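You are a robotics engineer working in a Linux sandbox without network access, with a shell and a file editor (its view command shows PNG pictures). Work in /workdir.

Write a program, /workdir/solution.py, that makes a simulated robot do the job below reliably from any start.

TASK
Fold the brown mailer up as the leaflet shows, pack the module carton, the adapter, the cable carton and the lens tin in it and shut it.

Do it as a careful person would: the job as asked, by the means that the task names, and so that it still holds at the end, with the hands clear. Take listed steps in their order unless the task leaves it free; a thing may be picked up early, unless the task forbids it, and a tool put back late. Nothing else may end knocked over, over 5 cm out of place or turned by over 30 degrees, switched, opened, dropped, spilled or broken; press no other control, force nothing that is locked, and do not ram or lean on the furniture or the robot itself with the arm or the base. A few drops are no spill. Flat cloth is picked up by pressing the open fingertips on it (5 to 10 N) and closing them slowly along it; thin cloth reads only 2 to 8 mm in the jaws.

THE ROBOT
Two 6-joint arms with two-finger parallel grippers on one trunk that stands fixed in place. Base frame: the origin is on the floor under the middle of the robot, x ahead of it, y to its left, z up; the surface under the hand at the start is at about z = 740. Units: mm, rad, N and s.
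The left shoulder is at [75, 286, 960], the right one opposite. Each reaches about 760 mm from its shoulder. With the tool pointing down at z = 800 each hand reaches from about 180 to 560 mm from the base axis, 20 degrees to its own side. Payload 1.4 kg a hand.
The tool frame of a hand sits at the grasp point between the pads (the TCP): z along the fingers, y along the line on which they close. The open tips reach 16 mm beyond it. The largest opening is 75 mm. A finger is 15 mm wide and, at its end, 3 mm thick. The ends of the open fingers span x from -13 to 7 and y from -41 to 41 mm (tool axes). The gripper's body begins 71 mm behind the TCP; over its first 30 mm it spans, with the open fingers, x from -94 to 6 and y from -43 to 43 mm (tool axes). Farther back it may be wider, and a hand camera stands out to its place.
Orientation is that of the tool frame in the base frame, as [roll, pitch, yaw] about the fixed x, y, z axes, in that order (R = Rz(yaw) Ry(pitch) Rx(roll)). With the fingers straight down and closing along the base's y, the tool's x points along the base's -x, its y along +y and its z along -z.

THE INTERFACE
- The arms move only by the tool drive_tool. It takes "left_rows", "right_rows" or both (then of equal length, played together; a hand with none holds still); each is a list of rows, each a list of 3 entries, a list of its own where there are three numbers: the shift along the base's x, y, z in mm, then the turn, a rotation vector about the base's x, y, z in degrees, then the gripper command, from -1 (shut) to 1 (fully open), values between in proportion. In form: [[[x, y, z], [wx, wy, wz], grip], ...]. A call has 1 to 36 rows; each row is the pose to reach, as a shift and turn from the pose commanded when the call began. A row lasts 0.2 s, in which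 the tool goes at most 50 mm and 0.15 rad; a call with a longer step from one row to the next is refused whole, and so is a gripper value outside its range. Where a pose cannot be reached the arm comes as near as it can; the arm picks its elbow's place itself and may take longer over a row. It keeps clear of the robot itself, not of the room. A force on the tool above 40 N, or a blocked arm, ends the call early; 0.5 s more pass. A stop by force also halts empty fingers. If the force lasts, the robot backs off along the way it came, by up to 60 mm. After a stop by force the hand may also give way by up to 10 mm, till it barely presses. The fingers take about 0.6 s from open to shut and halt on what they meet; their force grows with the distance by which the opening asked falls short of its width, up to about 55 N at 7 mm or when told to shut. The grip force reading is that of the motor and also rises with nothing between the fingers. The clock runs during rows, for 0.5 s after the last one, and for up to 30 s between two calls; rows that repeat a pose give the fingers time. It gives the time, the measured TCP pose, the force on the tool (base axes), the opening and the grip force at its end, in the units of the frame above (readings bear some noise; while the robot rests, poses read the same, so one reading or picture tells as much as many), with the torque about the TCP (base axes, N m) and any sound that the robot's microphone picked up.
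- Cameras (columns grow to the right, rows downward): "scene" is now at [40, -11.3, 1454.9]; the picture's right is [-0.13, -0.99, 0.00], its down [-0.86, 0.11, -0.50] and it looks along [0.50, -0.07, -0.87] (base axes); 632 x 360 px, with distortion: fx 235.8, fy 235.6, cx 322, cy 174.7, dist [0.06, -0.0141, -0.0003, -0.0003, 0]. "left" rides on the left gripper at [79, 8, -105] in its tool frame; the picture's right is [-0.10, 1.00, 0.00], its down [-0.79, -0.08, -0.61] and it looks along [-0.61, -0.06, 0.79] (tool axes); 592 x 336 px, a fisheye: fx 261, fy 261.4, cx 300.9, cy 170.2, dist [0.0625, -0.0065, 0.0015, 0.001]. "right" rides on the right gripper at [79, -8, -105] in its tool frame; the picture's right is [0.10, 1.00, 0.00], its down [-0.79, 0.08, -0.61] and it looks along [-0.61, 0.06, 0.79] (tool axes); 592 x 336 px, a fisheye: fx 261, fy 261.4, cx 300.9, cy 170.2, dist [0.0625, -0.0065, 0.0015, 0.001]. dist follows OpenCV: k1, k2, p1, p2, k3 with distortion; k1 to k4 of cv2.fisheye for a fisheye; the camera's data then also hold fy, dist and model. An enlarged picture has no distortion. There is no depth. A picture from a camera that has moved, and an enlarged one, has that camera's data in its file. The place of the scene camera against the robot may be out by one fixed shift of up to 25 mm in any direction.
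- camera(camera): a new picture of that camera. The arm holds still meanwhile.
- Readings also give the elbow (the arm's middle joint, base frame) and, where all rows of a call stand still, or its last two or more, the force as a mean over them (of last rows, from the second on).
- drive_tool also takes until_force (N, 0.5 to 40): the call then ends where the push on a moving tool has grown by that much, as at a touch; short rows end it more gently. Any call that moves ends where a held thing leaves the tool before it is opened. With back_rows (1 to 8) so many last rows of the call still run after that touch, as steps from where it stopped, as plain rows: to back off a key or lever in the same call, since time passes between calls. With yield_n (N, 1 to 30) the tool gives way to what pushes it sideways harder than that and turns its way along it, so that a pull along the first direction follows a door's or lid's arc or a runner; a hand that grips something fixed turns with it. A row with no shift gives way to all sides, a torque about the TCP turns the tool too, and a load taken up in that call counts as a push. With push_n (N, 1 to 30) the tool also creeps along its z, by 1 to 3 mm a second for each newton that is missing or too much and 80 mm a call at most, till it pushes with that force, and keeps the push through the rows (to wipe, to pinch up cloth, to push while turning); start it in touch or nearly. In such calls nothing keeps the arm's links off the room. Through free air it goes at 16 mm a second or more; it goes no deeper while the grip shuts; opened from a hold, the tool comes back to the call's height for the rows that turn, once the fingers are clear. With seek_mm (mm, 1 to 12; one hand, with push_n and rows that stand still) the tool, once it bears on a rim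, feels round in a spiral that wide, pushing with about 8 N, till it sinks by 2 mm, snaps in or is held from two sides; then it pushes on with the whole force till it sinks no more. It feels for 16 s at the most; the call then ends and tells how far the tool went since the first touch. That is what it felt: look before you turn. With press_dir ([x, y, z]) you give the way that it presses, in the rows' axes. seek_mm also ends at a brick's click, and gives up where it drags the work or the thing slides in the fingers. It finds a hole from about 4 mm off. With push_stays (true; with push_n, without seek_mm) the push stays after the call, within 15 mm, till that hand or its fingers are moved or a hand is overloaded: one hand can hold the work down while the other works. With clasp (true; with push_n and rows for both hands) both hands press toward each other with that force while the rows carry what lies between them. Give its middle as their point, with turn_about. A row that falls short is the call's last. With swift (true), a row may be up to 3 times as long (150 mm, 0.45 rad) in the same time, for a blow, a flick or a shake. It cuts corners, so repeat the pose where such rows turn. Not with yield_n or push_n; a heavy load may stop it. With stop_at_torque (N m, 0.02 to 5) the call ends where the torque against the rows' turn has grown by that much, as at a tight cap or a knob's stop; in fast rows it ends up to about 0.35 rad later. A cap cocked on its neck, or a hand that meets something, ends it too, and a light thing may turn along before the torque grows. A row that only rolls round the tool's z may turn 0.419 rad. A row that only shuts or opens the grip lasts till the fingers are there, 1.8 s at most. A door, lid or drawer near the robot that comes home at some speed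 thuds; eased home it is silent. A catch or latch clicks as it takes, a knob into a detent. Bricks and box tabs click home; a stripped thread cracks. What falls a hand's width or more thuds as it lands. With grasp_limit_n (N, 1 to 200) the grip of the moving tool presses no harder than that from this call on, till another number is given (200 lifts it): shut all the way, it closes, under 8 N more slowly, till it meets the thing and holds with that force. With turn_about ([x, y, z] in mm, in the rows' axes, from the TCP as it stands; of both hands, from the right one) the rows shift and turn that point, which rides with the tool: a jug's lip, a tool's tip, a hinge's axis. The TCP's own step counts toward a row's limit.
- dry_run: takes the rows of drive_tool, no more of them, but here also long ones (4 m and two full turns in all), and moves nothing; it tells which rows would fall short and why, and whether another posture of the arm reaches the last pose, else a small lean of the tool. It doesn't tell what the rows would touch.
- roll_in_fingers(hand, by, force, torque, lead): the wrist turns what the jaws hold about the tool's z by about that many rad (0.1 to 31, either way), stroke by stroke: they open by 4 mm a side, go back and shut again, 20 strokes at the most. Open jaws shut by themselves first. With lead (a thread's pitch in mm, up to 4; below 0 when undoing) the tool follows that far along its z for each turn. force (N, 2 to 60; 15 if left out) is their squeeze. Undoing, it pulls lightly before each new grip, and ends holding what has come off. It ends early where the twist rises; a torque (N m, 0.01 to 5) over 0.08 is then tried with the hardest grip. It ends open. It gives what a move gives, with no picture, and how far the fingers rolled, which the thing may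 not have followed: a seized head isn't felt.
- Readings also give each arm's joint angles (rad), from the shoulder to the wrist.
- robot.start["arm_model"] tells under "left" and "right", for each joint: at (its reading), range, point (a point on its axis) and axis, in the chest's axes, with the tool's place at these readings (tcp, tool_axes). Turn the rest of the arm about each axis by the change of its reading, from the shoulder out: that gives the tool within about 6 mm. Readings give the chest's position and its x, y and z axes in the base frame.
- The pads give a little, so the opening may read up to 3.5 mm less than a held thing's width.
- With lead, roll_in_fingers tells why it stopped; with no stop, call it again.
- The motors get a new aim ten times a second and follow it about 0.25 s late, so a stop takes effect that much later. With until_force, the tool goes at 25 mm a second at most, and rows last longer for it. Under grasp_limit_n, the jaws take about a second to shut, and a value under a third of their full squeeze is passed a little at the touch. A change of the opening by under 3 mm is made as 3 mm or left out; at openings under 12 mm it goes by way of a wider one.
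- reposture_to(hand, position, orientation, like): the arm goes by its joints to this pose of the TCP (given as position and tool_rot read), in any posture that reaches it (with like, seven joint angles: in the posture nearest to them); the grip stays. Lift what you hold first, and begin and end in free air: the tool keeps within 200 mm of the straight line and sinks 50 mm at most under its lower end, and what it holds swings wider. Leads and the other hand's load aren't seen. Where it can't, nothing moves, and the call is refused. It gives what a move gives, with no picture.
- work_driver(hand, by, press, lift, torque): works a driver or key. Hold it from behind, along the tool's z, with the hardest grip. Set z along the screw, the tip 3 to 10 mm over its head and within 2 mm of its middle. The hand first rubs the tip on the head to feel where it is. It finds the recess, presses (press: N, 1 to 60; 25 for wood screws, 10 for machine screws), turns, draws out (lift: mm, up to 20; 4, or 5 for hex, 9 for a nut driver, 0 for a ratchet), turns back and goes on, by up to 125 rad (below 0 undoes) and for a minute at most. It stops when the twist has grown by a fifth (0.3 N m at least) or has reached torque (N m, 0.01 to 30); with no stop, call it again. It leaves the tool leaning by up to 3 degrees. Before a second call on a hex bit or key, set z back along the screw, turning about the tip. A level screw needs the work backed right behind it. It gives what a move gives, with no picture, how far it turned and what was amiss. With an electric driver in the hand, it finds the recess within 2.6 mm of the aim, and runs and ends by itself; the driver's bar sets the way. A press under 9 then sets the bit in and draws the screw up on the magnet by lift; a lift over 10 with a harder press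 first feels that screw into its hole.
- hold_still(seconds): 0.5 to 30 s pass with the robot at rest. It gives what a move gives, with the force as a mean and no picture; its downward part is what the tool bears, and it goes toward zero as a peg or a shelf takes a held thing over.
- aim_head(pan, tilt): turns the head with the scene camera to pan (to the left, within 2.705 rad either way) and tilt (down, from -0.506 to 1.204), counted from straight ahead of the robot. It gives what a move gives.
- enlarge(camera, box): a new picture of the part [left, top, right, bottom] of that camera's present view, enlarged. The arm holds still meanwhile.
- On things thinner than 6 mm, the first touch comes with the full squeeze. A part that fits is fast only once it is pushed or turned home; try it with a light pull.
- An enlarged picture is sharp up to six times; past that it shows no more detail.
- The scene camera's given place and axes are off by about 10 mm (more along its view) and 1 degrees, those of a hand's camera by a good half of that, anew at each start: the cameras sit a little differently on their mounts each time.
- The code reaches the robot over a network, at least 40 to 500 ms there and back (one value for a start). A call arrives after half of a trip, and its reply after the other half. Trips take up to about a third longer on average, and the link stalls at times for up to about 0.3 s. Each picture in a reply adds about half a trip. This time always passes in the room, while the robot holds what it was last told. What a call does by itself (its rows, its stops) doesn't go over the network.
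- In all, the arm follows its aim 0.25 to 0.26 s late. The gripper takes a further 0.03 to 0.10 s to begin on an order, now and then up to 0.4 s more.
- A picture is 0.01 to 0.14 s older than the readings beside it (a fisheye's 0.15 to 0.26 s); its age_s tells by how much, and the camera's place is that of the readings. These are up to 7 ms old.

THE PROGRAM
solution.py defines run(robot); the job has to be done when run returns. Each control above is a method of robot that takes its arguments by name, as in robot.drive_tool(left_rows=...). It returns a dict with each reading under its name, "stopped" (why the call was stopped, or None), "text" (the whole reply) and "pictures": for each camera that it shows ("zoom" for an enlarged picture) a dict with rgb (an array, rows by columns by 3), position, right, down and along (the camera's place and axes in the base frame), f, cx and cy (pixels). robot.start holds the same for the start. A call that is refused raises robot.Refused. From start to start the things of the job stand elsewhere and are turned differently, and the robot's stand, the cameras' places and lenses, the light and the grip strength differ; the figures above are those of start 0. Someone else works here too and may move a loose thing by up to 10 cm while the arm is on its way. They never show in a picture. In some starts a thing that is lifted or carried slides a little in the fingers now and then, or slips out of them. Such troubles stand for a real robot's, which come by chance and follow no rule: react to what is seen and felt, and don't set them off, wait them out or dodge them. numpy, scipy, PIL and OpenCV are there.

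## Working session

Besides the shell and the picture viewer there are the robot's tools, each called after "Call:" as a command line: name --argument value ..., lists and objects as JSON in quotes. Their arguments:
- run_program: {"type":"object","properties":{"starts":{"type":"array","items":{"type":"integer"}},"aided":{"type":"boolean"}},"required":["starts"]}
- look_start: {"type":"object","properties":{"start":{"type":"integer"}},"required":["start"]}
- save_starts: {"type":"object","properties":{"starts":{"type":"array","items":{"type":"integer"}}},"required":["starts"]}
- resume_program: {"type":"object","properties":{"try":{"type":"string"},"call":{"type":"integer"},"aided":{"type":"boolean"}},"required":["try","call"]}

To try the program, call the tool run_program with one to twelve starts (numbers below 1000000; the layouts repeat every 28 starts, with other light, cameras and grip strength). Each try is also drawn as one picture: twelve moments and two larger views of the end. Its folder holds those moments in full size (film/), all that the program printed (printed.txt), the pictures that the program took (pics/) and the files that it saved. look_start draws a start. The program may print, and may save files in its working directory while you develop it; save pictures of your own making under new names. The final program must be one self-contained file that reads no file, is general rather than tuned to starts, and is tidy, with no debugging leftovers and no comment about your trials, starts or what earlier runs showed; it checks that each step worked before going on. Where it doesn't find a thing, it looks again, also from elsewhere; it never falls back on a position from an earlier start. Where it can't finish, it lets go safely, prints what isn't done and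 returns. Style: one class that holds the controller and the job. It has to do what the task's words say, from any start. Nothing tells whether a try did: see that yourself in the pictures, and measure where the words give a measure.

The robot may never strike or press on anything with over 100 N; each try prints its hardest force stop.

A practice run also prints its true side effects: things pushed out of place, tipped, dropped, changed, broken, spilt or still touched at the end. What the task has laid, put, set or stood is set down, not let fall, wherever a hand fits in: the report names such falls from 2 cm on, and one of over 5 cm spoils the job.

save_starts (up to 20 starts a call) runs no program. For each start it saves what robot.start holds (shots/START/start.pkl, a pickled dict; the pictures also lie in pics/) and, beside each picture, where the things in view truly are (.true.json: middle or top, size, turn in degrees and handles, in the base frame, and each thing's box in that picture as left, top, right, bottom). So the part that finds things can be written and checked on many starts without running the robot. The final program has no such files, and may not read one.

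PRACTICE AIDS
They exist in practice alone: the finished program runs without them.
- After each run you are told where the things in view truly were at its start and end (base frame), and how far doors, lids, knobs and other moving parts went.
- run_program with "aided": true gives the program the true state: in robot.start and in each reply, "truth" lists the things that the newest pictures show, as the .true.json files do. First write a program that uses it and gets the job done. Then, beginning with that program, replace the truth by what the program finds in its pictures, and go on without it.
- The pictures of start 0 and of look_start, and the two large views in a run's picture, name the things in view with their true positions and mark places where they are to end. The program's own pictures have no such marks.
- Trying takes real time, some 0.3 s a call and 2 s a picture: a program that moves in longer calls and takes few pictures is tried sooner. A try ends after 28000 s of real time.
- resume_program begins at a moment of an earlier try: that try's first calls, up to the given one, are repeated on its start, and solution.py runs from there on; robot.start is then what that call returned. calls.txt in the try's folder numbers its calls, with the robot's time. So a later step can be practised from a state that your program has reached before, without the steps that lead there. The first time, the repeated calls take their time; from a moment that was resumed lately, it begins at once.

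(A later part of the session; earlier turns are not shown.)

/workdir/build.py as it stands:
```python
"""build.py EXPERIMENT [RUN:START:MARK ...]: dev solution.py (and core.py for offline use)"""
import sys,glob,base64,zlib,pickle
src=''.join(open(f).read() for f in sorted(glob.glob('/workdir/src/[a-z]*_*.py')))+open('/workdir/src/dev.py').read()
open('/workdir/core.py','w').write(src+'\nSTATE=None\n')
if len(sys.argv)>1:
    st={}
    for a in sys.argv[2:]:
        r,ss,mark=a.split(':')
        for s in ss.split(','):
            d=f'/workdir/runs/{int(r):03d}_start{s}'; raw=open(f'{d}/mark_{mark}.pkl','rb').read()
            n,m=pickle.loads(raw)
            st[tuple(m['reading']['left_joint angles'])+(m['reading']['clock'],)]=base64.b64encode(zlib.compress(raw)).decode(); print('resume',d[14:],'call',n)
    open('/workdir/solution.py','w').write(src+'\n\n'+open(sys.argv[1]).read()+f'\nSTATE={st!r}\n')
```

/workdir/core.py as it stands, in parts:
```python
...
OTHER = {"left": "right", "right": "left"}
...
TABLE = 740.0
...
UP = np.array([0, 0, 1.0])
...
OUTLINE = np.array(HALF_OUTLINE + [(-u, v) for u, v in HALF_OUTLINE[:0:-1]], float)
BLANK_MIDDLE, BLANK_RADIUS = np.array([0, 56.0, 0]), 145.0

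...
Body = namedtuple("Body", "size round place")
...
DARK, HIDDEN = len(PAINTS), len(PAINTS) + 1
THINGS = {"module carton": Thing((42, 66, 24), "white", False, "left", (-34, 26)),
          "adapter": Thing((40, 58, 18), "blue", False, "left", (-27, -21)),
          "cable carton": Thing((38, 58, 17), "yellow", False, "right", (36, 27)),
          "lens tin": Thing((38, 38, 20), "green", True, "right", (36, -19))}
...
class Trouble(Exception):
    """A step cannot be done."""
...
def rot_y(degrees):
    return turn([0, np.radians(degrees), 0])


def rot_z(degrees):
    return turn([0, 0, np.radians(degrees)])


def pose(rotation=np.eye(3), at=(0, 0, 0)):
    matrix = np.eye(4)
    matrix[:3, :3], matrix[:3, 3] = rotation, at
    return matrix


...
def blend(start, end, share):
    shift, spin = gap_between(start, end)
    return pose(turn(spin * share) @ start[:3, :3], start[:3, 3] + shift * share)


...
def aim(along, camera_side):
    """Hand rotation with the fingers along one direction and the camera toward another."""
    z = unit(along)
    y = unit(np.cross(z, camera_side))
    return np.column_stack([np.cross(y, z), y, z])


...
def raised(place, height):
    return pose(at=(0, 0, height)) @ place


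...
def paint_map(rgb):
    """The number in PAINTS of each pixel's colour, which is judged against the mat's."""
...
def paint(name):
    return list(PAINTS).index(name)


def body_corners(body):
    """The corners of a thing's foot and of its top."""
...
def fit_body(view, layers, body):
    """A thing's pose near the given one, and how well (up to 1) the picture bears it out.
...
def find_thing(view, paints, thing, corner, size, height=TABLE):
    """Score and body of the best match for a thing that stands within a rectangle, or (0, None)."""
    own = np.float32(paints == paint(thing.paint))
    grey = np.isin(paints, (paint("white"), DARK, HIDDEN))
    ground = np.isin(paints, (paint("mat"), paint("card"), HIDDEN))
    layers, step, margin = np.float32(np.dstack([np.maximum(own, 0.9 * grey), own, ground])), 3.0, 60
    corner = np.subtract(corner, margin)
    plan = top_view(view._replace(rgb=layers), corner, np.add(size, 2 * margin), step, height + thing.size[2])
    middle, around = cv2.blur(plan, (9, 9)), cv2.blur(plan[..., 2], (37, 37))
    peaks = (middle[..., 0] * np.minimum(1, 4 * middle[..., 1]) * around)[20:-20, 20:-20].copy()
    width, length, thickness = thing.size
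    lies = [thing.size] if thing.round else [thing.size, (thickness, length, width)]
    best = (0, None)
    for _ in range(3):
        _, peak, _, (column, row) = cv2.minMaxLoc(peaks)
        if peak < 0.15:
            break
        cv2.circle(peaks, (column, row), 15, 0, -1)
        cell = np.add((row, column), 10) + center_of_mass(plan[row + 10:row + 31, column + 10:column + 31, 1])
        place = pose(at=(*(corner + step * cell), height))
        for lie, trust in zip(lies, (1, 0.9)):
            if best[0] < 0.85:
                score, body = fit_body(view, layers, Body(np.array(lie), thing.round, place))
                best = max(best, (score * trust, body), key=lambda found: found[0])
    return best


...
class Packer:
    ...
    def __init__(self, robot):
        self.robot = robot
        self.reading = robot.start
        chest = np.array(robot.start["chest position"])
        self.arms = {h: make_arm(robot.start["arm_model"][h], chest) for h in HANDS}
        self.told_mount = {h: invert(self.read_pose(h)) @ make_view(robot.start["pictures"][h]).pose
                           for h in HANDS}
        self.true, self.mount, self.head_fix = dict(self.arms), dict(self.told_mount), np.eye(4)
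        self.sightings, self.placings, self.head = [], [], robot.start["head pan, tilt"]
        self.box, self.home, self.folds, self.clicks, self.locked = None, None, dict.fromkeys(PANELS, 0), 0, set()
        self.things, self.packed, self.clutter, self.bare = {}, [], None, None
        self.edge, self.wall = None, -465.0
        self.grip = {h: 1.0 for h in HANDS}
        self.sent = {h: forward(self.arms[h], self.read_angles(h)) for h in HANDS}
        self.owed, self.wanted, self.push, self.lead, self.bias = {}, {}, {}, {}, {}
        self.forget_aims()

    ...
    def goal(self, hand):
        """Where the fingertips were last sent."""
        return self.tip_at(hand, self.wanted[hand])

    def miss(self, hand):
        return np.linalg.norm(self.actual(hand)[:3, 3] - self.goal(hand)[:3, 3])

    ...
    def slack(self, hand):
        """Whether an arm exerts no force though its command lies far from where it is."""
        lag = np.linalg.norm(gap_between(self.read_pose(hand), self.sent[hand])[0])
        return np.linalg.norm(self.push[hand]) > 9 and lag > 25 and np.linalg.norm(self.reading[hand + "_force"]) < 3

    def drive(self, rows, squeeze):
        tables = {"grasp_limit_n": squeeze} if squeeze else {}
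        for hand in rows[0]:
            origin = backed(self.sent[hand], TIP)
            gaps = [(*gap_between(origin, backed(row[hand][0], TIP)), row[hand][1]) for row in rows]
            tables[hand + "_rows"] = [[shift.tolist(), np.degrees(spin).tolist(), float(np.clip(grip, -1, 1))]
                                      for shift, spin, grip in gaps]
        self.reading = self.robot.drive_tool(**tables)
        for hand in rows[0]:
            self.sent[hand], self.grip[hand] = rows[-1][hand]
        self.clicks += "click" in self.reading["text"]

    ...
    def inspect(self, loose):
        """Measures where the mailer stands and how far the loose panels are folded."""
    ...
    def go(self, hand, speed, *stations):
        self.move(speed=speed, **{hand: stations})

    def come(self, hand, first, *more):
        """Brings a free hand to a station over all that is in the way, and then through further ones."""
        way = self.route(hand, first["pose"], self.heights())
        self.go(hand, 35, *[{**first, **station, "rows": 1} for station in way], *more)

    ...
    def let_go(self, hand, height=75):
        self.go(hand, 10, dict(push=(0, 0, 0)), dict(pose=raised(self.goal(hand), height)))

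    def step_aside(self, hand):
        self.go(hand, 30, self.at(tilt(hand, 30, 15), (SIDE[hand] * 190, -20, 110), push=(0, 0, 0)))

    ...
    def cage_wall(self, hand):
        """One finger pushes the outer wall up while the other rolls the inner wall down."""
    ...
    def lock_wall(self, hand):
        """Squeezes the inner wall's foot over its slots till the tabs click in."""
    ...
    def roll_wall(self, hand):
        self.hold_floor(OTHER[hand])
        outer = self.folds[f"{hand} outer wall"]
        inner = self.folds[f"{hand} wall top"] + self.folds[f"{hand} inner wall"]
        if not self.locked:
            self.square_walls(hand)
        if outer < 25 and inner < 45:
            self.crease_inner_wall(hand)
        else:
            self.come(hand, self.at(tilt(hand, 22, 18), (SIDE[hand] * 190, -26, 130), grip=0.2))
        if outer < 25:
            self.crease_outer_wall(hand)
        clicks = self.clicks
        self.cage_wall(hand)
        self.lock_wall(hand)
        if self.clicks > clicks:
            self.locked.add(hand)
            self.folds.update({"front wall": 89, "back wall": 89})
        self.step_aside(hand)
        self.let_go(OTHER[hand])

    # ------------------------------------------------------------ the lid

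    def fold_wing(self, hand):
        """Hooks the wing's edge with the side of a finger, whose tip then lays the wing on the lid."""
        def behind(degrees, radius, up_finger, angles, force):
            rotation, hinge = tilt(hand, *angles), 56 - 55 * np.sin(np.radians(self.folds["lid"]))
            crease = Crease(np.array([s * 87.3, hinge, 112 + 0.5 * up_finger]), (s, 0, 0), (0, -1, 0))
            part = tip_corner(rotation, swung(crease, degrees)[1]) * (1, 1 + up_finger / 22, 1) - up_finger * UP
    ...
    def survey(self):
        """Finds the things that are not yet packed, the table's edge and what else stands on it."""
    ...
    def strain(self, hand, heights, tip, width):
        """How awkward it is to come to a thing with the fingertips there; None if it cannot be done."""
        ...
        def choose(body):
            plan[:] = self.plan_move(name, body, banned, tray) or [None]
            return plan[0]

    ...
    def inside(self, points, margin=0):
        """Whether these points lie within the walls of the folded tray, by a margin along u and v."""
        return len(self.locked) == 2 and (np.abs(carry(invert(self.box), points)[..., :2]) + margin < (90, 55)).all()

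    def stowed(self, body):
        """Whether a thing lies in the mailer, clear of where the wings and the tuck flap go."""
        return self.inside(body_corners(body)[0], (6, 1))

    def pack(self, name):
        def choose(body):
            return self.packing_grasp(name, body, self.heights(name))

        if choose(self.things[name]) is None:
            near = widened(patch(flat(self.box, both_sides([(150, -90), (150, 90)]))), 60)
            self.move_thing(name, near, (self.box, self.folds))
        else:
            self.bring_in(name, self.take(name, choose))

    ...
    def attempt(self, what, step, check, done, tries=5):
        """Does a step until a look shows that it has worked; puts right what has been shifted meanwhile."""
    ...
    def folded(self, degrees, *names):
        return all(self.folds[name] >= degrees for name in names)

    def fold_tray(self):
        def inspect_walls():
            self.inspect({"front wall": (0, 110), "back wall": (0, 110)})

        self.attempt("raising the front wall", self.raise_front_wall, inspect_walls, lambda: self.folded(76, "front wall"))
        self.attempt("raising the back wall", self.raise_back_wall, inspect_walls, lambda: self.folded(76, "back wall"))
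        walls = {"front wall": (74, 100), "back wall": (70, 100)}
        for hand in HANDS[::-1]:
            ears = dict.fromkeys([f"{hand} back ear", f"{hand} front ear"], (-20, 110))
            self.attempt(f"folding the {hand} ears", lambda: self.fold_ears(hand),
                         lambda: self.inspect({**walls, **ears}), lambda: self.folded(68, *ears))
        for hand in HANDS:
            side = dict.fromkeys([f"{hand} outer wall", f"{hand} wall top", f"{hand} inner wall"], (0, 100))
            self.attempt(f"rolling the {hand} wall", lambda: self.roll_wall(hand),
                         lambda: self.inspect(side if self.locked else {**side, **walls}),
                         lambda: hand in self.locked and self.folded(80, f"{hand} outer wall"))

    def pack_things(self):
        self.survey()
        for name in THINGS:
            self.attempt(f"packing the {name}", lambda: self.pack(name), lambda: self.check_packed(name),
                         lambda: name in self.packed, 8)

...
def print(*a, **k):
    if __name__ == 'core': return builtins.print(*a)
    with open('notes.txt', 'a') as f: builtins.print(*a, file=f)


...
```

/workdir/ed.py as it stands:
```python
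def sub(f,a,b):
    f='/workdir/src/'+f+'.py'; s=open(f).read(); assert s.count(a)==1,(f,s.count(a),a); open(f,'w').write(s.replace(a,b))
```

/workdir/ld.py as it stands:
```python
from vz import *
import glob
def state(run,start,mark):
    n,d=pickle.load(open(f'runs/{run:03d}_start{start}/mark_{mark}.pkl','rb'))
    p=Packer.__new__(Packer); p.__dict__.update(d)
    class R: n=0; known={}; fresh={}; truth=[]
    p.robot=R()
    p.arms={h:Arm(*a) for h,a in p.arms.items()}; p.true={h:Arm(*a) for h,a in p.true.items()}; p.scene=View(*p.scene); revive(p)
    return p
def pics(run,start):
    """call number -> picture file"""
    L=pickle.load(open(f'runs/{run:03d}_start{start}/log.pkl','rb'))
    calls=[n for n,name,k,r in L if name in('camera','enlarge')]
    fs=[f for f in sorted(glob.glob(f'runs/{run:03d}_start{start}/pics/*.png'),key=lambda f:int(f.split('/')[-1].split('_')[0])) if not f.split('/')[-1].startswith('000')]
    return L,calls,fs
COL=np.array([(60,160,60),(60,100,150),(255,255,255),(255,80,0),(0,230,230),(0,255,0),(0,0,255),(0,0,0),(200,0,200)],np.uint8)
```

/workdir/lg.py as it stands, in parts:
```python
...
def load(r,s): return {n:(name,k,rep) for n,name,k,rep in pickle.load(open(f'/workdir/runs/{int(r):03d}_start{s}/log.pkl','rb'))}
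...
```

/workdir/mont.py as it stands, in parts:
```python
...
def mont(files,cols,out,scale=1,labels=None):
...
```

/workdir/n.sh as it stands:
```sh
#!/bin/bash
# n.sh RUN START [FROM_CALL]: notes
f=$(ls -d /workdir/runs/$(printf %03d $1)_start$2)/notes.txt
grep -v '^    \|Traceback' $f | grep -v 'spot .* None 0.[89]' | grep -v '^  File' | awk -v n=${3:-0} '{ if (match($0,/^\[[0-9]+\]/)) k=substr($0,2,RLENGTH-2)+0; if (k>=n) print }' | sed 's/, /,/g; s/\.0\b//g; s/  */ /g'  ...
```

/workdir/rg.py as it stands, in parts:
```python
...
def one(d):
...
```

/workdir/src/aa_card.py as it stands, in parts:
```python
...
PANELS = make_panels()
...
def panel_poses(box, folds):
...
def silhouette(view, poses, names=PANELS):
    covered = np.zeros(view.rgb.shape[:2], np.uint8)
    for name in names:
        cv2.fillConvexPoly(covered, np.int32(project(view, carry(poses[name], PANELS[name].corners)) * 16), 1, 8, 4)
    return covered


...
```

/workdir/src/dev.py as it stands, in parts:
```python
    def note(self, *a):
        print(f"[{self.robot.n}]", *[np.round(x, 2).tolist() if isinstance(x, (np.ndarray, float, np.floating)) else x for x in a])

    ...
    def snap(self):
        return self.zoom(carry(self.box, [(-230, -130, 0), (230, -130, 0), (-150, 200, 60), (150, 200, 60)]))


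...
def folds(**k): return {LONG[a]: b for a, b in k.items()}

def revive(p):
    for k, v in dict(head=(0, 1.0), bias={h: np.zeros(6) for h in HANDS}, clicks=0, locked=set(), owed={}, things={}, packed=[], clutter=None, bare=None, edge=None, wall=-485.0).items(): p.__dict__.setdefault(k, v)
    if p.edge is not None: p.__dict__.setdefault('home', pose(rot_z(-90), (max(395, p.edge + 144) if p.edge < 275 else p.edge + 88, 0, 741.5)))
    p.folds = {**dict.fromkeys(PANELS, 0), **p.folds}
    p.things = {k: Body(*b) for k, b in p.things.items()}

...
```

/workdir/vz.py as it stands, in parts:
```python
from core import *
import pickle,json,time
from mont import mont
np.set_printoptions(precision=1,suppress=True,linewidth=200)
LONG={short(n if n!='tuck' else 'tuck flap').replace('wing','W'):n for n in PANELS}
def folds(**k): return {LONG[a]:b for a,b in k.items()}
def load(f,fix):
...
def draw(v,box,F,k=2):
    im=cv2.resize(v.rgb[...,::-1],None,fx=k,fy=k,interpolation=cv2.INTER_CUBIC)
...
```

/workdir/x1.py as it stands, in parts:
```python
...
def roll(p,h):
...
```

```bash
cd /workdir && sed -n '/^def silhouette/,/^$/p' src/aa_card.py; python3 - <<'P'
from ed import sub
sub('d_pack','''        """The paints without the other packed things, and with a mark where the front wall may hide this one."""
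        masked = np.uint8(paints)
''','''        """The paints without the shade in the mailer and the other packed things, and with a mark where
        the front wall may hide this one."""
        masked, poses = np.uint8(paints), panel_poses(self.box, self.folds)
        masked[(silhouette(view, poses, list(PANELS)) > 0) & (paints == DARK)] = paint("card")
''')
sub('d_pack','''silhouette(view, panel_poses(self.box, self.folds), ["front wall"])''','''silhouette(view, poses, ["front wall"])''')
P
python3 build.py; python3 rg.py
```

```text
def silhouette(view, poses, names=PANELS):
    covered = np.zeros(view.rgb.shape[:2], np.uint8)
    for name in names:
        cv2.fillConvexPoly(covered, np.int32(project(view, carry(poses[name], PANELS[name].corners)) * 16), 1, 8, 4)
    return covered

def silhouette_sum(view, poses, layer):
    covered = silhouette(view, poses)
    return cv2.mean(layer, covered)[0] * cv2.countNonZero(covered)

072_start10 mod 0.96/0.66/0.62 [1,0] | ada 0.94/0.93/0.79 [1,-1] | cab 0.95/0.69/0.68 [1,0] | len 0.92/0.80/0.80 [0,-2]
072_start11 mod 0.96/0.71/0.62 [0,0] | ada 0.94/0.94/0.80 [0,-1] | cab 0.95/0.69/0.63 [0,0] | len 0.93/0.78/0.78 [0,-1]
072_start12 mod 0.96/0.69/0.62 [1,0] | ada 0.94/0.94/0.79 [0,0] | cab 0.94/0.63/0.66 [0,0] | len 0.90/0.78/0.78 [0,-3]
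072_start14 mod 0.97/0.71/0.60 [0,0] | ada 0.94/0.94/0.80 [0,-2] | cab 0.95/0.66/0.65 [0,-1] | len 0.92/0.79/0.79 [-1,-3]
072_start2 mod 0.96/0.69/0.60 [0,0] | ada 0.91/0.92/0.78 [0,-1] | cab 0.93/0.64/0.65 [1,1] | len 0.92/0.79/0.79 [-1,-2]
072_start6 mod 0.96/0.71/0.62 [1,0] | ada 0.94/0.95/0.79 [0,-2] | cab 0.95/0.68/0.64 [0,-1] | len 0.92/0.79/0.79 [-1,-2]
072_start9 mod 0.96/0.71/0.60 [1,0] | ada 0.94/0.94/0.79 [0,-2] | cab 0.95/0.69/0.63 [0,0] | len 0.91/0.78/0.78 [-1,-3]
077_start15 mod 0.96/0.69/0.61 [1,-1] | ada 0.93/0.92/0.75 [0,4] | cab 0.95/0.65/0.71 [0,0] | len 0.91/0.75/0.75 [0,-2]
077_start16 mod 0.96/0.69/0.62 [0,1] | ada 0.94/0.92/0.77 [1,0] | cab 0.93/0.64/0.67 [0,0] | len 0.91/0.75/0.75 [0,-1]
077_start17 mod 0.96/0.69/0.63 [0,0] | ada 0.94/0.93/0.76 [1,0] | cab 0.95/0.65/0.71 [1,0] | len 0.92/0.76/0.76 [0,-3]
077_start18 mod 0.95/0.69/0.62 [1,1] | ada 0.93/0.93/0.77 [0,0] | cab 0.94/0.67/0.67 [0,0] | len 0.91/0.77/0.77 [0,-2]
077_start19 mod 0.96/0.70/0.60 [1,1] | ada 0.93/0.94/0.78 [0,0] | cab 0.94/0.69/0.66 [0,0]
077_start20 mod 0.97/0.69/0.64 [-1,0] | ada 0.94/0.92/0.76 [-1,3] | cab 0.93/0.63/0.66 [0,-1] | len 0.93/0.80/0.80 [-1,-2]
077_start22 mod 0.96/0.71/0.60 [0,1] | ada 0.94/0.95/0.79 [0,-1] | cab 0.94/0.68/0.65 [-1,1] | len 0.92/0.80/0.80 [0,-1]
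077_start23 mod 0.96/0.67/0.63 [1,1] | ada 0.95/0.88/0.73 [1,2] | cab 0.95/0.65/0.72 [0,1] | len 0.92/0.77/0.77 [0,0]
077_start25 mod 0.96/0.69/0.62 [0,0] | ada 0.94/0.93/0.76 [0,1] | cab 0.94/0.65/0.65 [0,0] | len 0.89/0.74/0.74 [0,-2]
077_start26 mod 0.96/0.69/0.60 [0,0] | ada 0.95/0.95/0.77 [0,-1] | cab 0.95/0.69/0.68 [0,-2] | len 0.93/0.79/0.79 [-1,-3]
077_start3 mod 0.95/0.71/0.59 [1,1] | ada 0.93/0.93/0.77 [0,1] | cab 0.94/0.70/0.68 [1,0] | len 0.89/0.79/0.79 [-1,-1]
```

```bash
cd /workdir && python3 - <<'P'
from ed import sub
sub('d_pack','silhouette(view, poses, list(PANELS))','silhouette(view, poses)')
sub('ab_items','''    lies = [thing.size] if thing.round else [thing.size, (thickness, length, width)]
''','''    lies = [thing.size, (thickness, length, width), (thickness, width, length)][:3 - thing.round]
''')
sub('ab_items','''        for lie, trust in zip(lies, (1, 0.9)):
            if best[0] < 0.85:
                score, body = fit_body(view, layers, Body(np.array(lie), thing.round, place))
''','''        for lie, trust in zip(lies, (1, 0.88, 0.88)):
            if best[0] < 0.85:
                score, body = fit_body(view, layers, Body(np.array(lie), thing.round and lie == thing.size, place))
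''')
sub('d_pack','''        """Whether a thing lies in the mailer, clear of where the wings and the tuck flap go."""
        return self.inside(body_corners(body)[0], (6, 1))
''','''        """Whether a thing lies in the mailer, clear of where the lid, its wings and the tuck flap go."""
        return self.inside(body_corners(body)[0], (6, 1)) and body.size[2] < 50

    def lay_down(self, name):
        """Tips a thing that has come to stand on its end onto its face again."""
        hand, body, heights = THINGS[name].hand, self.things[name], self.heights(name)
        for degrees, bearing, spin in product((0, 25, -25), (0, 180), (0, 180, 90, 270)):
            rotation = rot_y(-degrees) @ rot_z(spin) @ aim(-UP, (-1, 0, 0))
            start, end = (body.place @ pose(rot_z(bearing)) @ pose(rotation, (x, 0, body.size[2] - 12)) for x in (-35, 25))
            if all(self.strain(hand, heights, place, 0) is not None for place in (start, end)):
                self.come(hand, dict(pose=raised(start, 35), grip=-1), dict(pose=start))
                self.go(hand, 4, dict(pose=end))
                return self.let_go(hand, 35)
        raise Trouble(f"the hand cannot get at the {name}")
''')
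sub('d_pack','''        if choose(self.things[name]) is None:
            near =''','''        upright = self.things[name].size[2] > 50
        if upright and not self.inside(self.things[name].place[:3, 3]):
            self.lay_down(name)
        elif upright or choose(self.things[name]) is None:
            near =''')
# clicks
sub('b_ctl','self.box, self.home, self.folds, self.clicks, self.locked = None, None, dict.fromkeys(PANELS, 0), 0, set()','self.box, self.home, self.folds = None, None, dict.fromkeys(PANELS, 0)\n        self.clicked, self.locked = False, set()')
sub('b_ctl','''self.clicks += "click" in self.reading["text"]''','''self.clicked |= "click" in self.reading["text"]''')
sub('c_fold','''        clicks = self.clicks
        self.cage_wall(hand)
        self.lock_wall(hand)
        if self.clicks > clicks:
            self.locked.add(hand)
            self.folds.update({"front wall": 89, "back wall": 89})
        self.step_aside(hand)
        self.let_go(OTHER[hand])
''','''        self.cage_wall(hand)
        self.lock_wall(hand)
        self.step_aside(hand)
        self.let_go(OTHER[hand])

    def inspect_side(self, hand):
        """A side wall is locked if its tabs were heard to click and it stays upright."""
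        loose = dict.fromkeys([f"{hand} outer wall", f"{hand} wall top", f"{hand} inner wall"], (0, 100))
        if self.clicked:
            self.folds.update(dict.fromkeys([*loose, *STANDING], 89))
        self.inspect(loose if self.locked or self.clicked else {**loose, **STANDING})
        if self.clicked and self.folded(80, f"{hand} outer wall"):
            self.locked.add(hand)
        self.clicked = False
''')
sub('f_job','''        walls = {"front wall": (74, 100), "back wall": (70, 100)}
''','')
sub('f_job','{**walls, **ears}','{**STANDING, **ears}')
sub('f_job','''            side = dict.fromkeys([f"{hand} outer wall", f"{hand} wall top", f"{hand} inner wall"], (0, 100))
            self.attempt(f"rolling the {hand} wall", lambda: self.roll_wall(hand),
                         lambda: self.inspect(side if self.locked else {**side, **walls}),
                         lambda: hand in self.locked and self.folded(80, f"{hand} outer wall"))
''','''            self.attempt(f"rolling the {hand} wall", lambda: self.roll_wall(hand), lambda: self.inspect_side(hand),
                         lambda: hand in self.locked)
''')
sub('a_head','''BLANK_MIDDLE, BLANK_RADIUS =''','''STANDING = {"front wall": (74, 100), "back wall": (70, 100)}  # their folds till the sides are locked
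BLANK_MIDDLE, BLANK_RADIUS =''')
sub('b_ctl','''        return np.linalg.norm(self.push[hand]) > 9 and lag > 25 and np.linalg.norm(self.reading[hand + "_force"]) < 3
''','''        if lag > 25 and np.linalg.norm(self.reading[hand + "_force"]) < 3.5: self.note('LAG', hand, lag, self.push[hand], self.reading[hand + "_force"])
        return lag > (25 if np.linalg.norm(self.push[hand]) > 9 else 50) and np.linalg.norm(self.reading[hand + "_force"]) < 3
''')
s=open('src/dev.py').read().replace('clicks=0,','clicked=False,'); open('src/dev.py','w').write(s)
P
cat > x.py <<'P'
def experiment(p):
    """forced drops: each thing is let go once at another moment"""
    p.mark=lambda n:None
    k=int(p.reading['clock']*10)%3
    when=dict(zip(THINGS,np.roll(['lift','beside','over','rise'],k)))
    p.note(when)
    def drop(name):
        h=THINGS[name].hand; p.note('DROP',name,when.pop(name))
        p.move(squeeze=200,**{h:[dict(grip=1,rows=1),dict(rows=3)]}); p.move(**{h:[dict(grip=-1,rows=3)]})
    take,move,bring=p.take,p.move,p.bring_in
    def b(name,grasp):
        w=when.get(name); h=THINGS[name].hand; n=[0]
        def m(speed=30.,squeeze=None,**ways):
            n[0]+=1
            if w=='rise' and n[0]==2:
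                move(speed,squeeze,**{h:[ways[h][0],dict(pose=blend(ways[h][0]['pose'],ways[h][1]['pose'],0.55))]}); drop(name); ways={h:ways[h][1:]}
            move(speed,squeeze,**ways)
            if (w,n[0]) in (('beside',1),('over',2)): drop(name)
        if w=='lift': drop(name)
        p.move=m
        try: bring(name,grasp)
        finally: p.move=move
    p.bring_in=b
    p.pack_things(); p.snap()
P
python3 build.py x.py 77:15,16,20:rolling_the_right_wall
```

```text
resume 077_start15 call 318
resume 077_start16 call 327
resume 077_start20 call 359
```

Call:
resume_program --try "077_start15" --call 318 --aided true

```text
start 15: the program ran to its end; ended at 1048 s after 179 calls; force stops 0; side effects: sample cable was dropped, not set down; sample tin was dropped, not set down; cable carton was let fall 8 cm into its place; lens tin was let fall 6 cm into its place; picture: runs/080_start15/film.png
truly, at the start (base frame, mm): brown mailer middle [453.0, 117.0, 741.0], turned -70.0 degrees; module carton middle [354.0, 468.0, 752.0], turned -14.0 degrees; brown mailer inside top [456.0, 119.0, 743.0], turned -70.0 degrees; adapter middle [657.0, 350.0, 749.0], turned 175.0 degrees; cable carton middle [403.0, -214.0, 748.0], turned 49.0 degrees; lens tin middle [518.0, -149.0, 750.0], turned 109.0 degrees; brown mailer left front ear middle [333.0, 202.0, 741.0], turned to -0.0 degrees (shut 90.0, open 0.0); brown mailer left inner wall middle [388.0, 298.0, 741.0], turned to 0.0 degrees (shut 90.0, open 0.0); brown mailer left wall top middle [399.0, 268.0, 741.0], turned to 0.0 degrees (shut 90.0, open 0.0); brown mailer left outer wall middle [410.0, 237.0, 741.0], turned to -0.0 degrees (shut 90.0, open 0.0); brown mailer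 right front ear middle [414.0, -24.0, 741.0], turned to -0.0 degrees (shut 90.0, open 0.0); brown mailer front wall middle [372.0, 88.0, 741.0], turned to 0.0 degrees (shut 90.0, open 0.0); brown mailer left back ear middle [491.0, 258.0, 741.0], turned to 0.0 degrees (shut 90.0, open 0.0); brown mailer right outer wall middle [495.0, -3.0, 741.0], turned to -0.0 degrees (shut 90.0, open 0.0); brown mailer right wall top middle [506.0, -33.0, 741.0], turned to 0.0 degrees (shut 90.0, open 0.0); brown mailer right inner wall middle [517.0, -63.0, 741.0], turned to 0.0 degrees (shut 90.0, open 0.0)
truly, at the end (base frame, mm): brown mailer middle [376.0, 25.0, 741.0], turned -88.0 degrees; module carton middle [399.0, 63.0, 755.0], turned -177.0 degrees; brown mailer inside top [380.0, 26.0, 743.0], turned -88.0 degrees; adapter middle [346.0, 57.0, 752.0], turned -179.0 degrees; cable carton middle [386.0, -13.0, 751.0], turned -173.0 degrees; lens tin middle [346.0, -24.0, 753.0], turned -122.0 degrees; power lead middle [405.0, 557.0, 742.0]; brown mailer left lid wing middle [432.0, 135.0, 855.0], turned to -0.1 degrees (shut 90.0, open 0.0); brown mailer left wall top middle [373.0, 121.0, 800.0], turned to 80.8 degrees (shut 90.0, open 0.0); brown mailer left outer wall middle [373.0, 124.0, 771.0], turned to 89.6 degrees (shut 90.0, open 0.0); brown mailer left inner wall middle [373.0, 117.0, 772.0], turned to 98.4 degrees (shut 90.0, open 0.0); power lead middle [405.0, 652.0, 742.0]; power plug middle [519.0, 534.0, 746.0], turned -90.0 degrees; brown mailer right lid wing middle [439.0, -81.0, 855.0], turned to -0.8 degrees (shut 90.0, open 0.0); brown mailer right wall top middle [379.0, -70.0, 800.0], turned to 82.0 degrees (shut 90.0, open 0.0); power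 plug middle [519.0, 582.0, 746.0], turned -90.0 degrees
truly, parts that move: brown mailer left front ear turns from 90 (shut) to 0 (open) degrees: -0 at the start, -16.9 to 146.8 on the way, 89.5 at the end; brown mailer left inner wall turns from 90 (shut) to 0 (open) degrees: 0 at the start, 0 to 108.3 on the way, 98.4 at the end; brown mailer left wall top turns from 90 (shut) to 0 (open) degrees: 0 at the start, 0 to 118.7 on the way, 80.8 at the end; brown mailer left outer wall turns from 90 (shut) to 0 (open) degrees: -0 at the start, -0 to 90.5 on the way, 89.6 at the end; brown mailer right front ear turns from 90 (shut) to 0 (open) degrees: -0 at the start, -16.9 to 149.5 on the way, 89.5 at the end; brown mailer front wall turns from 90 (shut) to 0 (open) degrees: 0 at the start, 0 to 142.4 on the way, 89.4 at the end; brown mailer left back ear turns from 90 (shut) to 0 (open) degrees: 0 at the start, -27.6 to 155.6 on the way, 89.5 at the end; brown mailer right outer wall turns from 90 (shut) to 0 (open) degrees: -0 at the start, -0 to 90.4 on the way, 89.6 at the end
497 pack_things attempt <lambda> check_packed survey seek <run_path>.Trouble: the lens tin is not in sight
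real time 165 cpu 20
```

```bash
cd /workdir && W=150 ./n.sh 80 15 | grep -v 'holds\|inspect' | head -70
```

```text
[318] {'module carton': np.str_('lift'),'adapter': np.str_('beside'),'cable carton': np.str_('over'),'lens tin': np.str_('rise')}
[327] spot module carton left 0.91 [352.37,470.18] 167
[333] spot module carton left 0.89 [353.04,470.58] -13.33
[334] down [-1.86,-0.43,-1.47] [[354,468,752]]
[336] DROP module carton lift
packing the module carton: the module carton is not well between the fingers
[353] packed? module carton [-440.69,-9.11,-1.5] 73.92
[355] spot module carton left 0.9 [351.66,470.73] 167
[359] spot module carton left 0.89 [352.01,471.17] -13.33
[360] down [-0.45,-0.36,-2.11] [[352,469,752]]
[377] packed? module carton [-37.32,22.92,1.5] -89.63
[379] spot adapter left 0.89 [658.63,352.51] 177
[385] spot adapter left 0.92 [662.27,352.16] -5
[386] down [-2.17,1.59,0.16] [[657,350,749]]
[389] DROP adapter beside
packing the adapter: the adapter is not well between the fingers
[403] packed? adapter [-238.93,-33.8,-1.5] 88.03
[405] spot adapter left 0.88 [336.24,264.59] -176.33
[409] spot adapter left 0.88 [336.81,264.47] 3.67
[410] down [0.37,2.64,-2.16] [[335,264,749]]
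[423] packed? adapter [-32.56,-28.57,1.5] 85.82
[425] spot cable carton right 0.91 [431.07,-308.68] 86.33
[431] spot cable carton right 0.93 [431.64,-309.51] 85.67
[432] down [1.16,0.85,-0.7] [[428,-311,748]]
[436] DROP cable carton over
packing the cable carton: the cable carton is not well between the fingers
[449] packed? cable carton [41.06,3.78,-1.5] 91.68
[451] spot lens tin right 0.78 [527.51,-296.28] 12
[457] spot lens tin right 0.79 [527.67,-296.57] 0
[458] down [0.18,-1.82,-1.71] [[527,-298,750]]
[462] DROP lens tin rise
packing the lens tin: the lens tin is not well between the fingers
[481] seek lens tin right 0 None
[483] seek lens tin right 0 None
[485] seek lens tin right 0 None
[487] seek lens tin right 0 None
[490] seek lens tin left 0 None
[492] seek lens tin left 0 None
[494] seek lens tin left 0 None
[496] seek lens tin left 0 None
<run_path>.Trouble: the lens tin is not in sight
```

```bash
cd /workdir && python3 - <<'P'
from ld import *
L,calls,fs=pics(80,15); print([f.split('/')[-1] for f in fs[-16:]])
mont([fs[-11],fs[-6],fs[-2],fs[-1]],2,'tmp/m.png')
P
```

```text
['522_scene.png', '523_zoom.png', '524_scene.png', '525_zoom.png', '526_zoom.png', '528_scene.png', '529_zoom.png', '530_zoom.png', '532_right.png', '534_right.png', '536_right.png', '538_right.png', '541_left.png', '543_left.png', '545_left.png', '547_left.png']
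```

View /workdir/tmp/m.png

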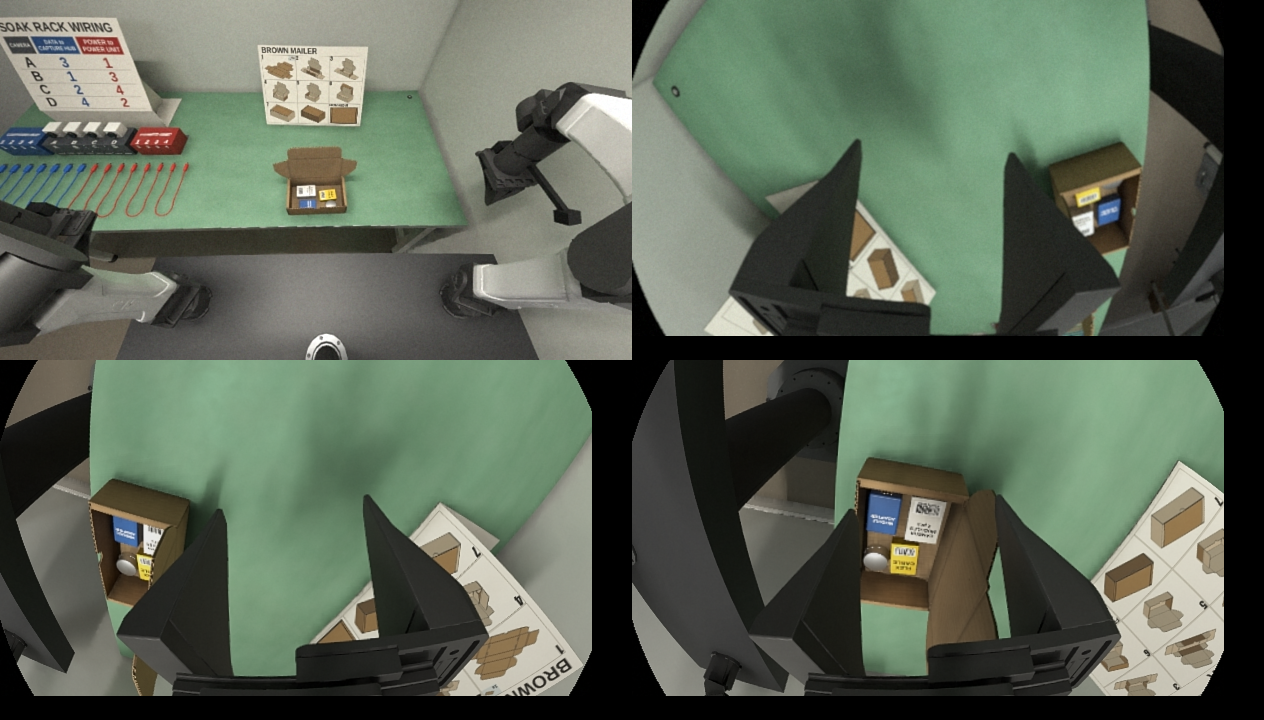

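```bash
cd /workdir && python3 - <<'P'
from ed import sub
sub('ab_items','''    """Score and body of the best match for a thing that stands within a rectangle, or (0, None)."""
    own =''','''    """Score and body of the best match for a thing that stands within a rectangle, or (0, None).
    The tin may lie with its bare underside up."""
    found = match_thing(view, paints, thing, corner, size, height)
    if thing.round and found[0] < 0.5:
        score, body = match_thing(view, paints, thing._replace(paint="white"), corner, size, height)
        return (score, body) if score > 0.7 else found
    return found


def match_thing(view, paints, thing, corner, size, height):
    own =''')
P
python3 build.py; python3 - <<'P'
from ld import *
L,calls,fs=pics(80,15)
p=state(77,15,'packing_the_cable_carton')
tr={x['name']:x for n,_,_,r in L for x in r.get('truth',[])}
p.things['cable carton']=p.things['cable carton']._replace(place=p.box@pose(rot_z(91.7),(41,3.8,-1.5)))
for f in fs[-15],fs[-13],fs[-12],fs[-10]:
    v=load(f,p.head_fix); m=p.masked(v,paint_map(v.rgb),'lens tin')
    s,b=find_thing(v,m,THINGS['lens tin'],(200,-620),(600,1240)); print(f[-12:],s,b and (b.place[:3,3],b.size))
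    s,b=match_thing(v,m,THINGS['lens tin']._replace(paint='white'),(200,-620),(600,1240),TABLE); print(f[-12:],s,b and (b.place[:3,3],b.size))
    if f==fs[-15]: cv2.imwrite('tmp/m.png',np.hstack([v.rgb[...,::-1],COL[m]]))
P
```

```text
523_zoom.png 0.8079729577792281 (array([338.4, -22. , 740. ]), array([38, 38, 20]))
523_zoom.png 0.8079729577792281 (array([338.4, -22. , 740. ]), array([38, 38, 20]))
525_zoom.png 0.8069778747885701 (array([336.8, -21.8, 740. ]), array([38, 38, 20]))
525_zoom.png 0.8069778747885701 (array([336.8, -21.8, 740. ]), array([38, 38, 20]))
526_zoom.png 0.8081236028389414 (array([337.1, -22.5, 740. ]), array([38, 38, 20]))
526_zoom.png 0.8081236028389414 (array([337.1, -22.5, 740. ]), array([38, 38, 20]))
529_zoom.png 0.8066603309334435 (array([336.8, -21.8, 740. ]), array([38, 38, 20]))
529_zoom.png 0.8066603309334435 (array([336.8, -21.8, 740. ]), array([38, 38, 20]))
```

View /workdir/tmp/m.png

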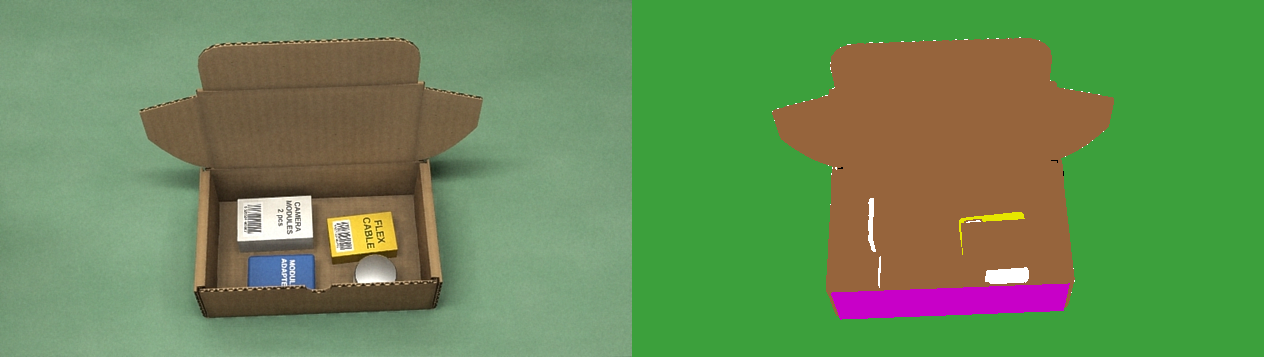

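```bash
cd /workdir && python3 - <<'P'
s=open('x.py').read().replace("k=int(p.reading['clock']*10)%3","k={318:0,327:2,359:1}[p.robot.n]")
open('x.py','w').write(s)
P
python3 build.py x.py 77:15,16,20:rolling_the_right_wall
```

```text
resume 077_start15 call 318
resume 077_start16 call 327
resume 077_start20 call 359
```

Call:
resume_program --try "077_start16" --call 327 --aided true

```text
start 16: the program ran to its end; ended at 848 s after 116 calls; force stops 1, the hardest at 40 N; side effects: sample modules was dropped, not set down; module carton was let fall 6 cm into its place; picture: runs/081_start16/film.png
truly, at the start (base frame, mm): brown mailer middle [460.0, -132.0, 741.0], turned -102.0 degrees; module carton middle [512.0, 175.0, 752.0], turned -67.0 degrees; brown mailer inside top [464.0, -133.0, 743.0], turned -102.0 degrees; adapter middle [437.0, 285.0, 749.0], turned 98.0 degrees; cable carton middle [425.0, -464.0, 748.0], turned -133.0 degrees; lens tin middle [522.0, -396.0, 750.0], turned 156.0 degrees; power lead middle [405.0, 502.0, 742.0]; power lead middle [405.0, 407.0, 742.0]; power plug middle [519.0, 478.0, 746.0], turned -90.0 degrees; power plug middle [519.0, 432.0, 746.0], turned -90.0 degrees; power plug middle [519.0, 527.0, 746.0], turned -90.0 degrees; power plug middle [519.0, 383.0, 746.0], turned -90.0 degrees; brown mailer right inner wall middle [421.0, -320.0, 741.0], turned to 0.0 degrees (shut 90.0, open 0.0); brown mailer right wall top middle [428.0, -289.0, 741.0], turned to 0.0 degrees (shut 90.0, open 0.0); brown mailer right front ear middle [353.0, -232.0, 741.0], turned to -0.0 degrees (shut 90.0, open 0.0); brown mailer right outer wall middle [434.0, -257.0, 741.0], turned to -0.0 degrees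 (shut 90.0, open 0.0)
truly, at the end (base frame, mm): brown mailer middle [373.0, -13.0, 741.0], turned -90.0 degrees; module carton middle [374.0, 37.0, 755.0], turned -176.0 degrees; brown mailer inside top [377.0, -13.0, 743.0], turned -90.0 degrees; adapter middle [351.0, -22.0, 772.0], turned -178.0 degrees; cable carton middle [425.0, -464.0, 748.0], turned -133.0 degrees; lens tin middle [522.0, -396.0, 750.0], turned 156.0 degrees; power lead middle [405.0, 407.0, 742.0]; power lead middle [405.0, 502.0, 742.0]; power plug middle [519.0, 383.0, 746.0], turned -90.0 degrees; power plug middle [519.0, 432.0, 746.0], turned -90.0 degrees; brown mailer right lid wing middle [431.0, -122.0, 855.0], turned to -1.2 degrees (shut 90.0, open 0.0); power plug middle [519.0, 478.0, 746.0], turned -90.0 degrees; brown mailer right wall top middle [372.0, -109.0, 800.0], turned to 80.6 degrees (shut 90.0, open 0.0); brown mailer right front ear middle [341.0, -108.0, 769.0], turned to 89.5 degrees (shut 90.0, open 0.0); power plug middle [519.0, 527.0, 746.0], turned -90.0 degrees; brown mailer left lid wing middle [433.0, 94.0, 855.0], turned to -0.6 degrees (shut 90.0, open 0.0)
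truly, parts that move: brown mailer right inner wall turns from 90 (shut) to 0 (open) degrees: 0 at the start, -1 to 109.3 on the way, 98.6 at the end; brown mailer right wall top turns from 90 (shut) to 0 (open) degrees: 0 at the start, 0 to 111.8 on the way, 80.6 at the end; brown mailer right front ear turns from 90 (shut) to 0 (open) degrees: -0 at the start, -16.4 to 147.2 on the way, 89.5 at the end; brown mailer right outer wall turns from 90 (shut) to 0 (open) degrees: -0 at the start, -0 to 90.4 on the way, 89.6 at the end; brown mailer right back ear turns from 90 (shut) to 0 (open) degrees: 0 at the start, -29.2 to 157.6 on the way, 89.6 at the end; brown mailer left front ear turns from 90 (shut) to 0 (open) degrees: -0 at the start, -16.4 to 147.1 on the way, 89.5 at the end; brown mailer left inner wall turns from 90 (shut) to 0 (open) degrees: 0 at the start, -2.3 to 103.4 on the way, 98.1 at the end; brown mailer left wall top turns from 90 (shut) to 0 (open) degrees: 0 at the start, 0 to 114.4 on the way, 81.2 at the end
443 pack_things attempt <run_path>.Trouble: packing the adapter did not succeed in 8 tries
real time 101 cpu 19
```

Call:
resume_program --try "077_start20" --call 359 --aided true

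```text
start 20: the program ran to its end; ended at 909 s after 80 calls; force stops 0; side effects: none; picture: runs/082_start20/film.png
truly, at the start (base frame, mm): brown mailer middle [370.0, -34.0, 741.0], turned -82.0 degrees; module carton middle [398.0, 260.0, 752.0], turned -173.0 degrees; brown mailer inside top [374.0, -34.0, 743.0], turned -82.0 degrees; adapter middle [593.0, 224.0, 749.0], turned 175.0 degrees; cable carton middle [380.0, -377.0, 748.0], turned 88.0 degrees; lens tin middle [603.0, -204.0, 750.0], turned 48.0 degrees; brown mailer right front ear middle [304.0, -165.0, 741.0], turned to -0.0 degrees (shut 90.0, open 0.0); brown mailer right outer wall middle [388.0, -160.0, 741.0], turned to -0.0 degrees (shut 90.0, open 0.0); brown mailer front wall middle [286.0, -46.0, 741.0], turned to 0.0 degrees (shut 90.0, open 0.0); brown mailer right wall top middle [393.0, -193.0, 741.0], turned to 0.0 degrees (shut 90.0, open 0.0); brown mailer left wall top middle [348.0, 124.0, 741.0], turned to 0.0 degrees (shut 90.0, open 0.0); brown mailer left outer wall middle [352.0, 92.0, 741.0], turned to -0.0 degrees (shut 90.0, open 0.0); brown mailer left front ear middle [270.0, 72.0, 741.0], turned to -0.0 degrees (shut 90.0, open 0.0); brown mailer left inner wall middle [343.0, 155.0, 741.0], turned to 0.0 degrees (shut 90.0, open 0.0); brown mailer right inner wall middle [397.0, -224.0, 741.0], turned to 0.0 degrees (shut 90.0, open 0.0); brown mailer right back ear middle [471.0, -141.0, 741.0], turned to 0.0 degrees (shut 90.0, open 0.0)
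truly, at the end (base frame, mm): brown mailer middle [392.0, -12.0, 741.0], turned -89.0 degrees; module carton middle [388.0, 55.0, 776.0], turned -180.0 degrees; brown mailer inside top [396.0, -12.0, 743.0], turned -89.0 degrees; adapter middle [593.0, 224.0, 749.0], turned 175.0 degrees; cable carton middle [380.0, -377.0, 748.0], turned 88.0 degrees; lens tin middle [603.0, -204.0, 750.0], turned 48.0 degrees; power lead middle [355.0, 457.0, 742.0]; power lead middle [355.0, 552.0, 742.0]; power plug middle [469.0, 433.0, 746.0], turned -90.0 degrees; power plug middle [469.0, 482.0, 746.0], turned -90.0 degrees; power plug middle [469.0, 528.0, 746.0], turned -90.0 degrees; power plug middle [469.0, 577.0, 746.0], turned -90.0 degrees; brown mailer right lid wing middle [451.0, -119.0, 855.0], turned to -0.9 degrees (shut 90.0, open 0.0); brown mailer right wall top middle [393.0, -107.0, 800.0], turned to 81.1 degrees (shut 90.0, open 0.0); brown mailer right outer wall middle [393.0, -110.0, 771.0], turned to 89.6 degrees (shut 90.0, open 0.0); power plug middle [469.0, 625.0, 746.0], turned -90.0 degrees
truly, parts that move: brown mailer right front ear turns from 90 (shut) to 0 (open) degrees: -0 at the start, -13.5 to 145.2 on the way, 89.5 at the end; brown mailer right outer wall turns from 90 (shut) to 0 (open) degrees: -0 at the start, -0 to 90.4 on the way, 89.6 at the end; brown mailer front wall turns from 90 (shut) to 0 (open) degrees: 0 at the start, 0 to 141.3 on the way, 89.4 at the end; brown mailer right wall top turns from 90 (shut) to 0 (open) degrees: 0 at the start, 0 to 114.3 on the way, 81.1 at the end; brown mailer left wall top turns from 90 (shut) to 0 (open) degrees: 0 at the start, 0 to 113.8 on the way, 84.5 at the end; brown mailer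 left outer wall turns from 90 (shut) to 0 (open) degrees: -0 at the start, -0 to 90.5 on the way, 89.5 at the end; brown mailer left front ear turns from 90 (shut) to 0 (open) degrees: -0 at the start, -13.5 to 147.8 on the way, 89.5 at the end; brown mailer left inner wall turns from 90 (shut) to 0 (open) degrees: 0 at the start, -1 to 109.9 on the way, 94.8 at the end
439 pack_things attempt <run_path>.Trouble: packing the module carton did not succeed in 8 tries
real time 80 cpu 22
```

```bash
cd /workdir && W=130 ./n.sh 81 16 | grep -v 'holds\|inspect\|down\|0\.[89]' | head -40;  W=130 ./n.sh 82 20 | grep -v 'holds\|inspect\|down\|0\.[89]' | head -40
```

```text
[327] {'module carton': np.str_('over'),'adapter': np.str_('rise'),'cable carton': np.str_('lift'),'lens tin': np.str_('beside')}
[344] DROP module carton over
packing the module carton: the module carton is not well between the fingers
[362] packed? module carton [-44.16,-2.65,-1.5] -89.97
[375] DROP adapter rise
packing the adapter: the adapter is not well between the fingers
[384] STOP stopped in row 3 (left hand): the force on the tool passed its limit at 40 N (the readings
packing the adapter: a move was cut short: stopped in row 3 (left hand): the force on the tool passed its limit at 40 N (the readi
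[394] spot adapter None 0.76 [356.33,-17.66] 92.33
[396] packed? adapter [9.12,-22.16,-1.5] -177.52
packing the adapter: the hand cannot get at the adapter
[401] spot adapter None 0.77 [356.03,-17.5] -87.33
[401] packed? adapter [8.68,-22.45,-1.5] 2.68
packing the adapter: the hand cannot get at the adapter
[408] spot adapter None 0.77 [356.21,-17.95] 93
[408] packed? adapter [9.13,-22.24,-1.5] -177.01
packing the adapter: the hand cannot get at the adapter
[415] spot adapter None 0.77 [356.28,-17.48] -88
[415] packed? adapter [8.65,-22.14,-1.5] 1.98
packing the adapter: the hand cannot get at the adapter
[422] spot adapter None 0.75 [356.04,-17.69] 92.33
[422] packed? adapter [8.87,-21.55,-1.5] -177.71
packing the adapter: the hand cannot get at the adapter
[429] spot adapter None 0.76 [356.23,-17.47] -88
[429] packed? adapter [8.63,-22.33,-1.5] 1.93
packing the adapter: the hand cannot get at the adapter
[436] spot adapter None 0.78 [356.33,-17.62] 92.33
[436] packed? adapter [8.78,-22.2,-1.5] -177.76
packing the adapter: the hand cannot get at the adapter
[443] spot adapter None 0.76 [356.26,-17.76] -87.33
[443] packed? adapter [8.97,-22.22,-1.5] 2.69
<run_path>.Trouble: packing the adapter did not succeed in 8 tries

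[359] {'module carton': np.str_('rise'),'adapter': np.str_('lift'),'cable carton': np.str_('beside'),'lens tin': np.str_('over')}
[376] DROP module carton rise
packing the module carton: the module carton is not well between the fingers
[396] packed? module carton [-66.65,-2.27,-1.5] -179.41
packing the module carton: the hand cannot get at the module carton
[401] packed? module carton [-66.73,-2.05,-1.5] -179.86
packing the module carton: the hand cannot get at the module carton
[408] packed? module carton [-66.66,-2.14,-1.5] -179.86
packing the module carton: the hand cannot get at the module carton
[413] packed? module carton [-66.51,-2.29,-1.5] -179.54
packing the module carton: the hand cannot get at the module carton
[420] packed? module carton [-66.58,-2.25,-1.5] -179.42
packing the module carton: the hand cannot get at the module carton
[427] packed? module carton [-66.8,-1.56,-1.5] -179.89
packing the module carton: the hand cannot get at the module carton
[432] packed? module carton [-66.68,-1.84,-1.5] -179.44
packing the module carton: the hand cannot get at the module carton
[439] packed? module carton [-66.82,-2.28,-1.5] -179.77
<run_path>.Trouble: packing the module carton did not succeed in 8 tries
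```

```bash
cd /workdir && python3 - <<'P'
from ed import sub
sub('d_pack','''        upright = self.things[name].size[2] > 50
        if upright and not self.inside(self.things[name].place[:3, 3]):
            self.lay_down(name)
        elif upright or choose(self.things[name]) is None:
''','''        if self.things[name].size[2] > 50:
            self.lay_down(name)
        elif choose(self.things[name]) is None:
''')
sub('f_job','''            if gap > 14 and self.grip[hand] < -0.99:
                self.go(hand, 6, dict(pose=raised(here, max(-110, TABLE + 7 - here[2, 3]))))
''','''            while gap > 14 and self.grip[hand] < -0.99 and self.miss(hand) < 9 and self.goal(hand)[2, 3] > TABLE + 8:
                self.go(hand, 6, dict(pose=raised(self.goal(hand), max(-12, TABLE + 7 - self.goal(hand)[2, 3]))))
''')
P
cat > x.py <<'P'
def experiment(p):
    p.mark=lambda n:None
    p.grip['left']=-1
    p.survey(); p.note(p.things['adapter'].size)
    p.pack_things(); p.snap()
P
python3 build.py x.py 77:27:packing_the_module_carton
```

```text
resume 077_start27 call 310
```

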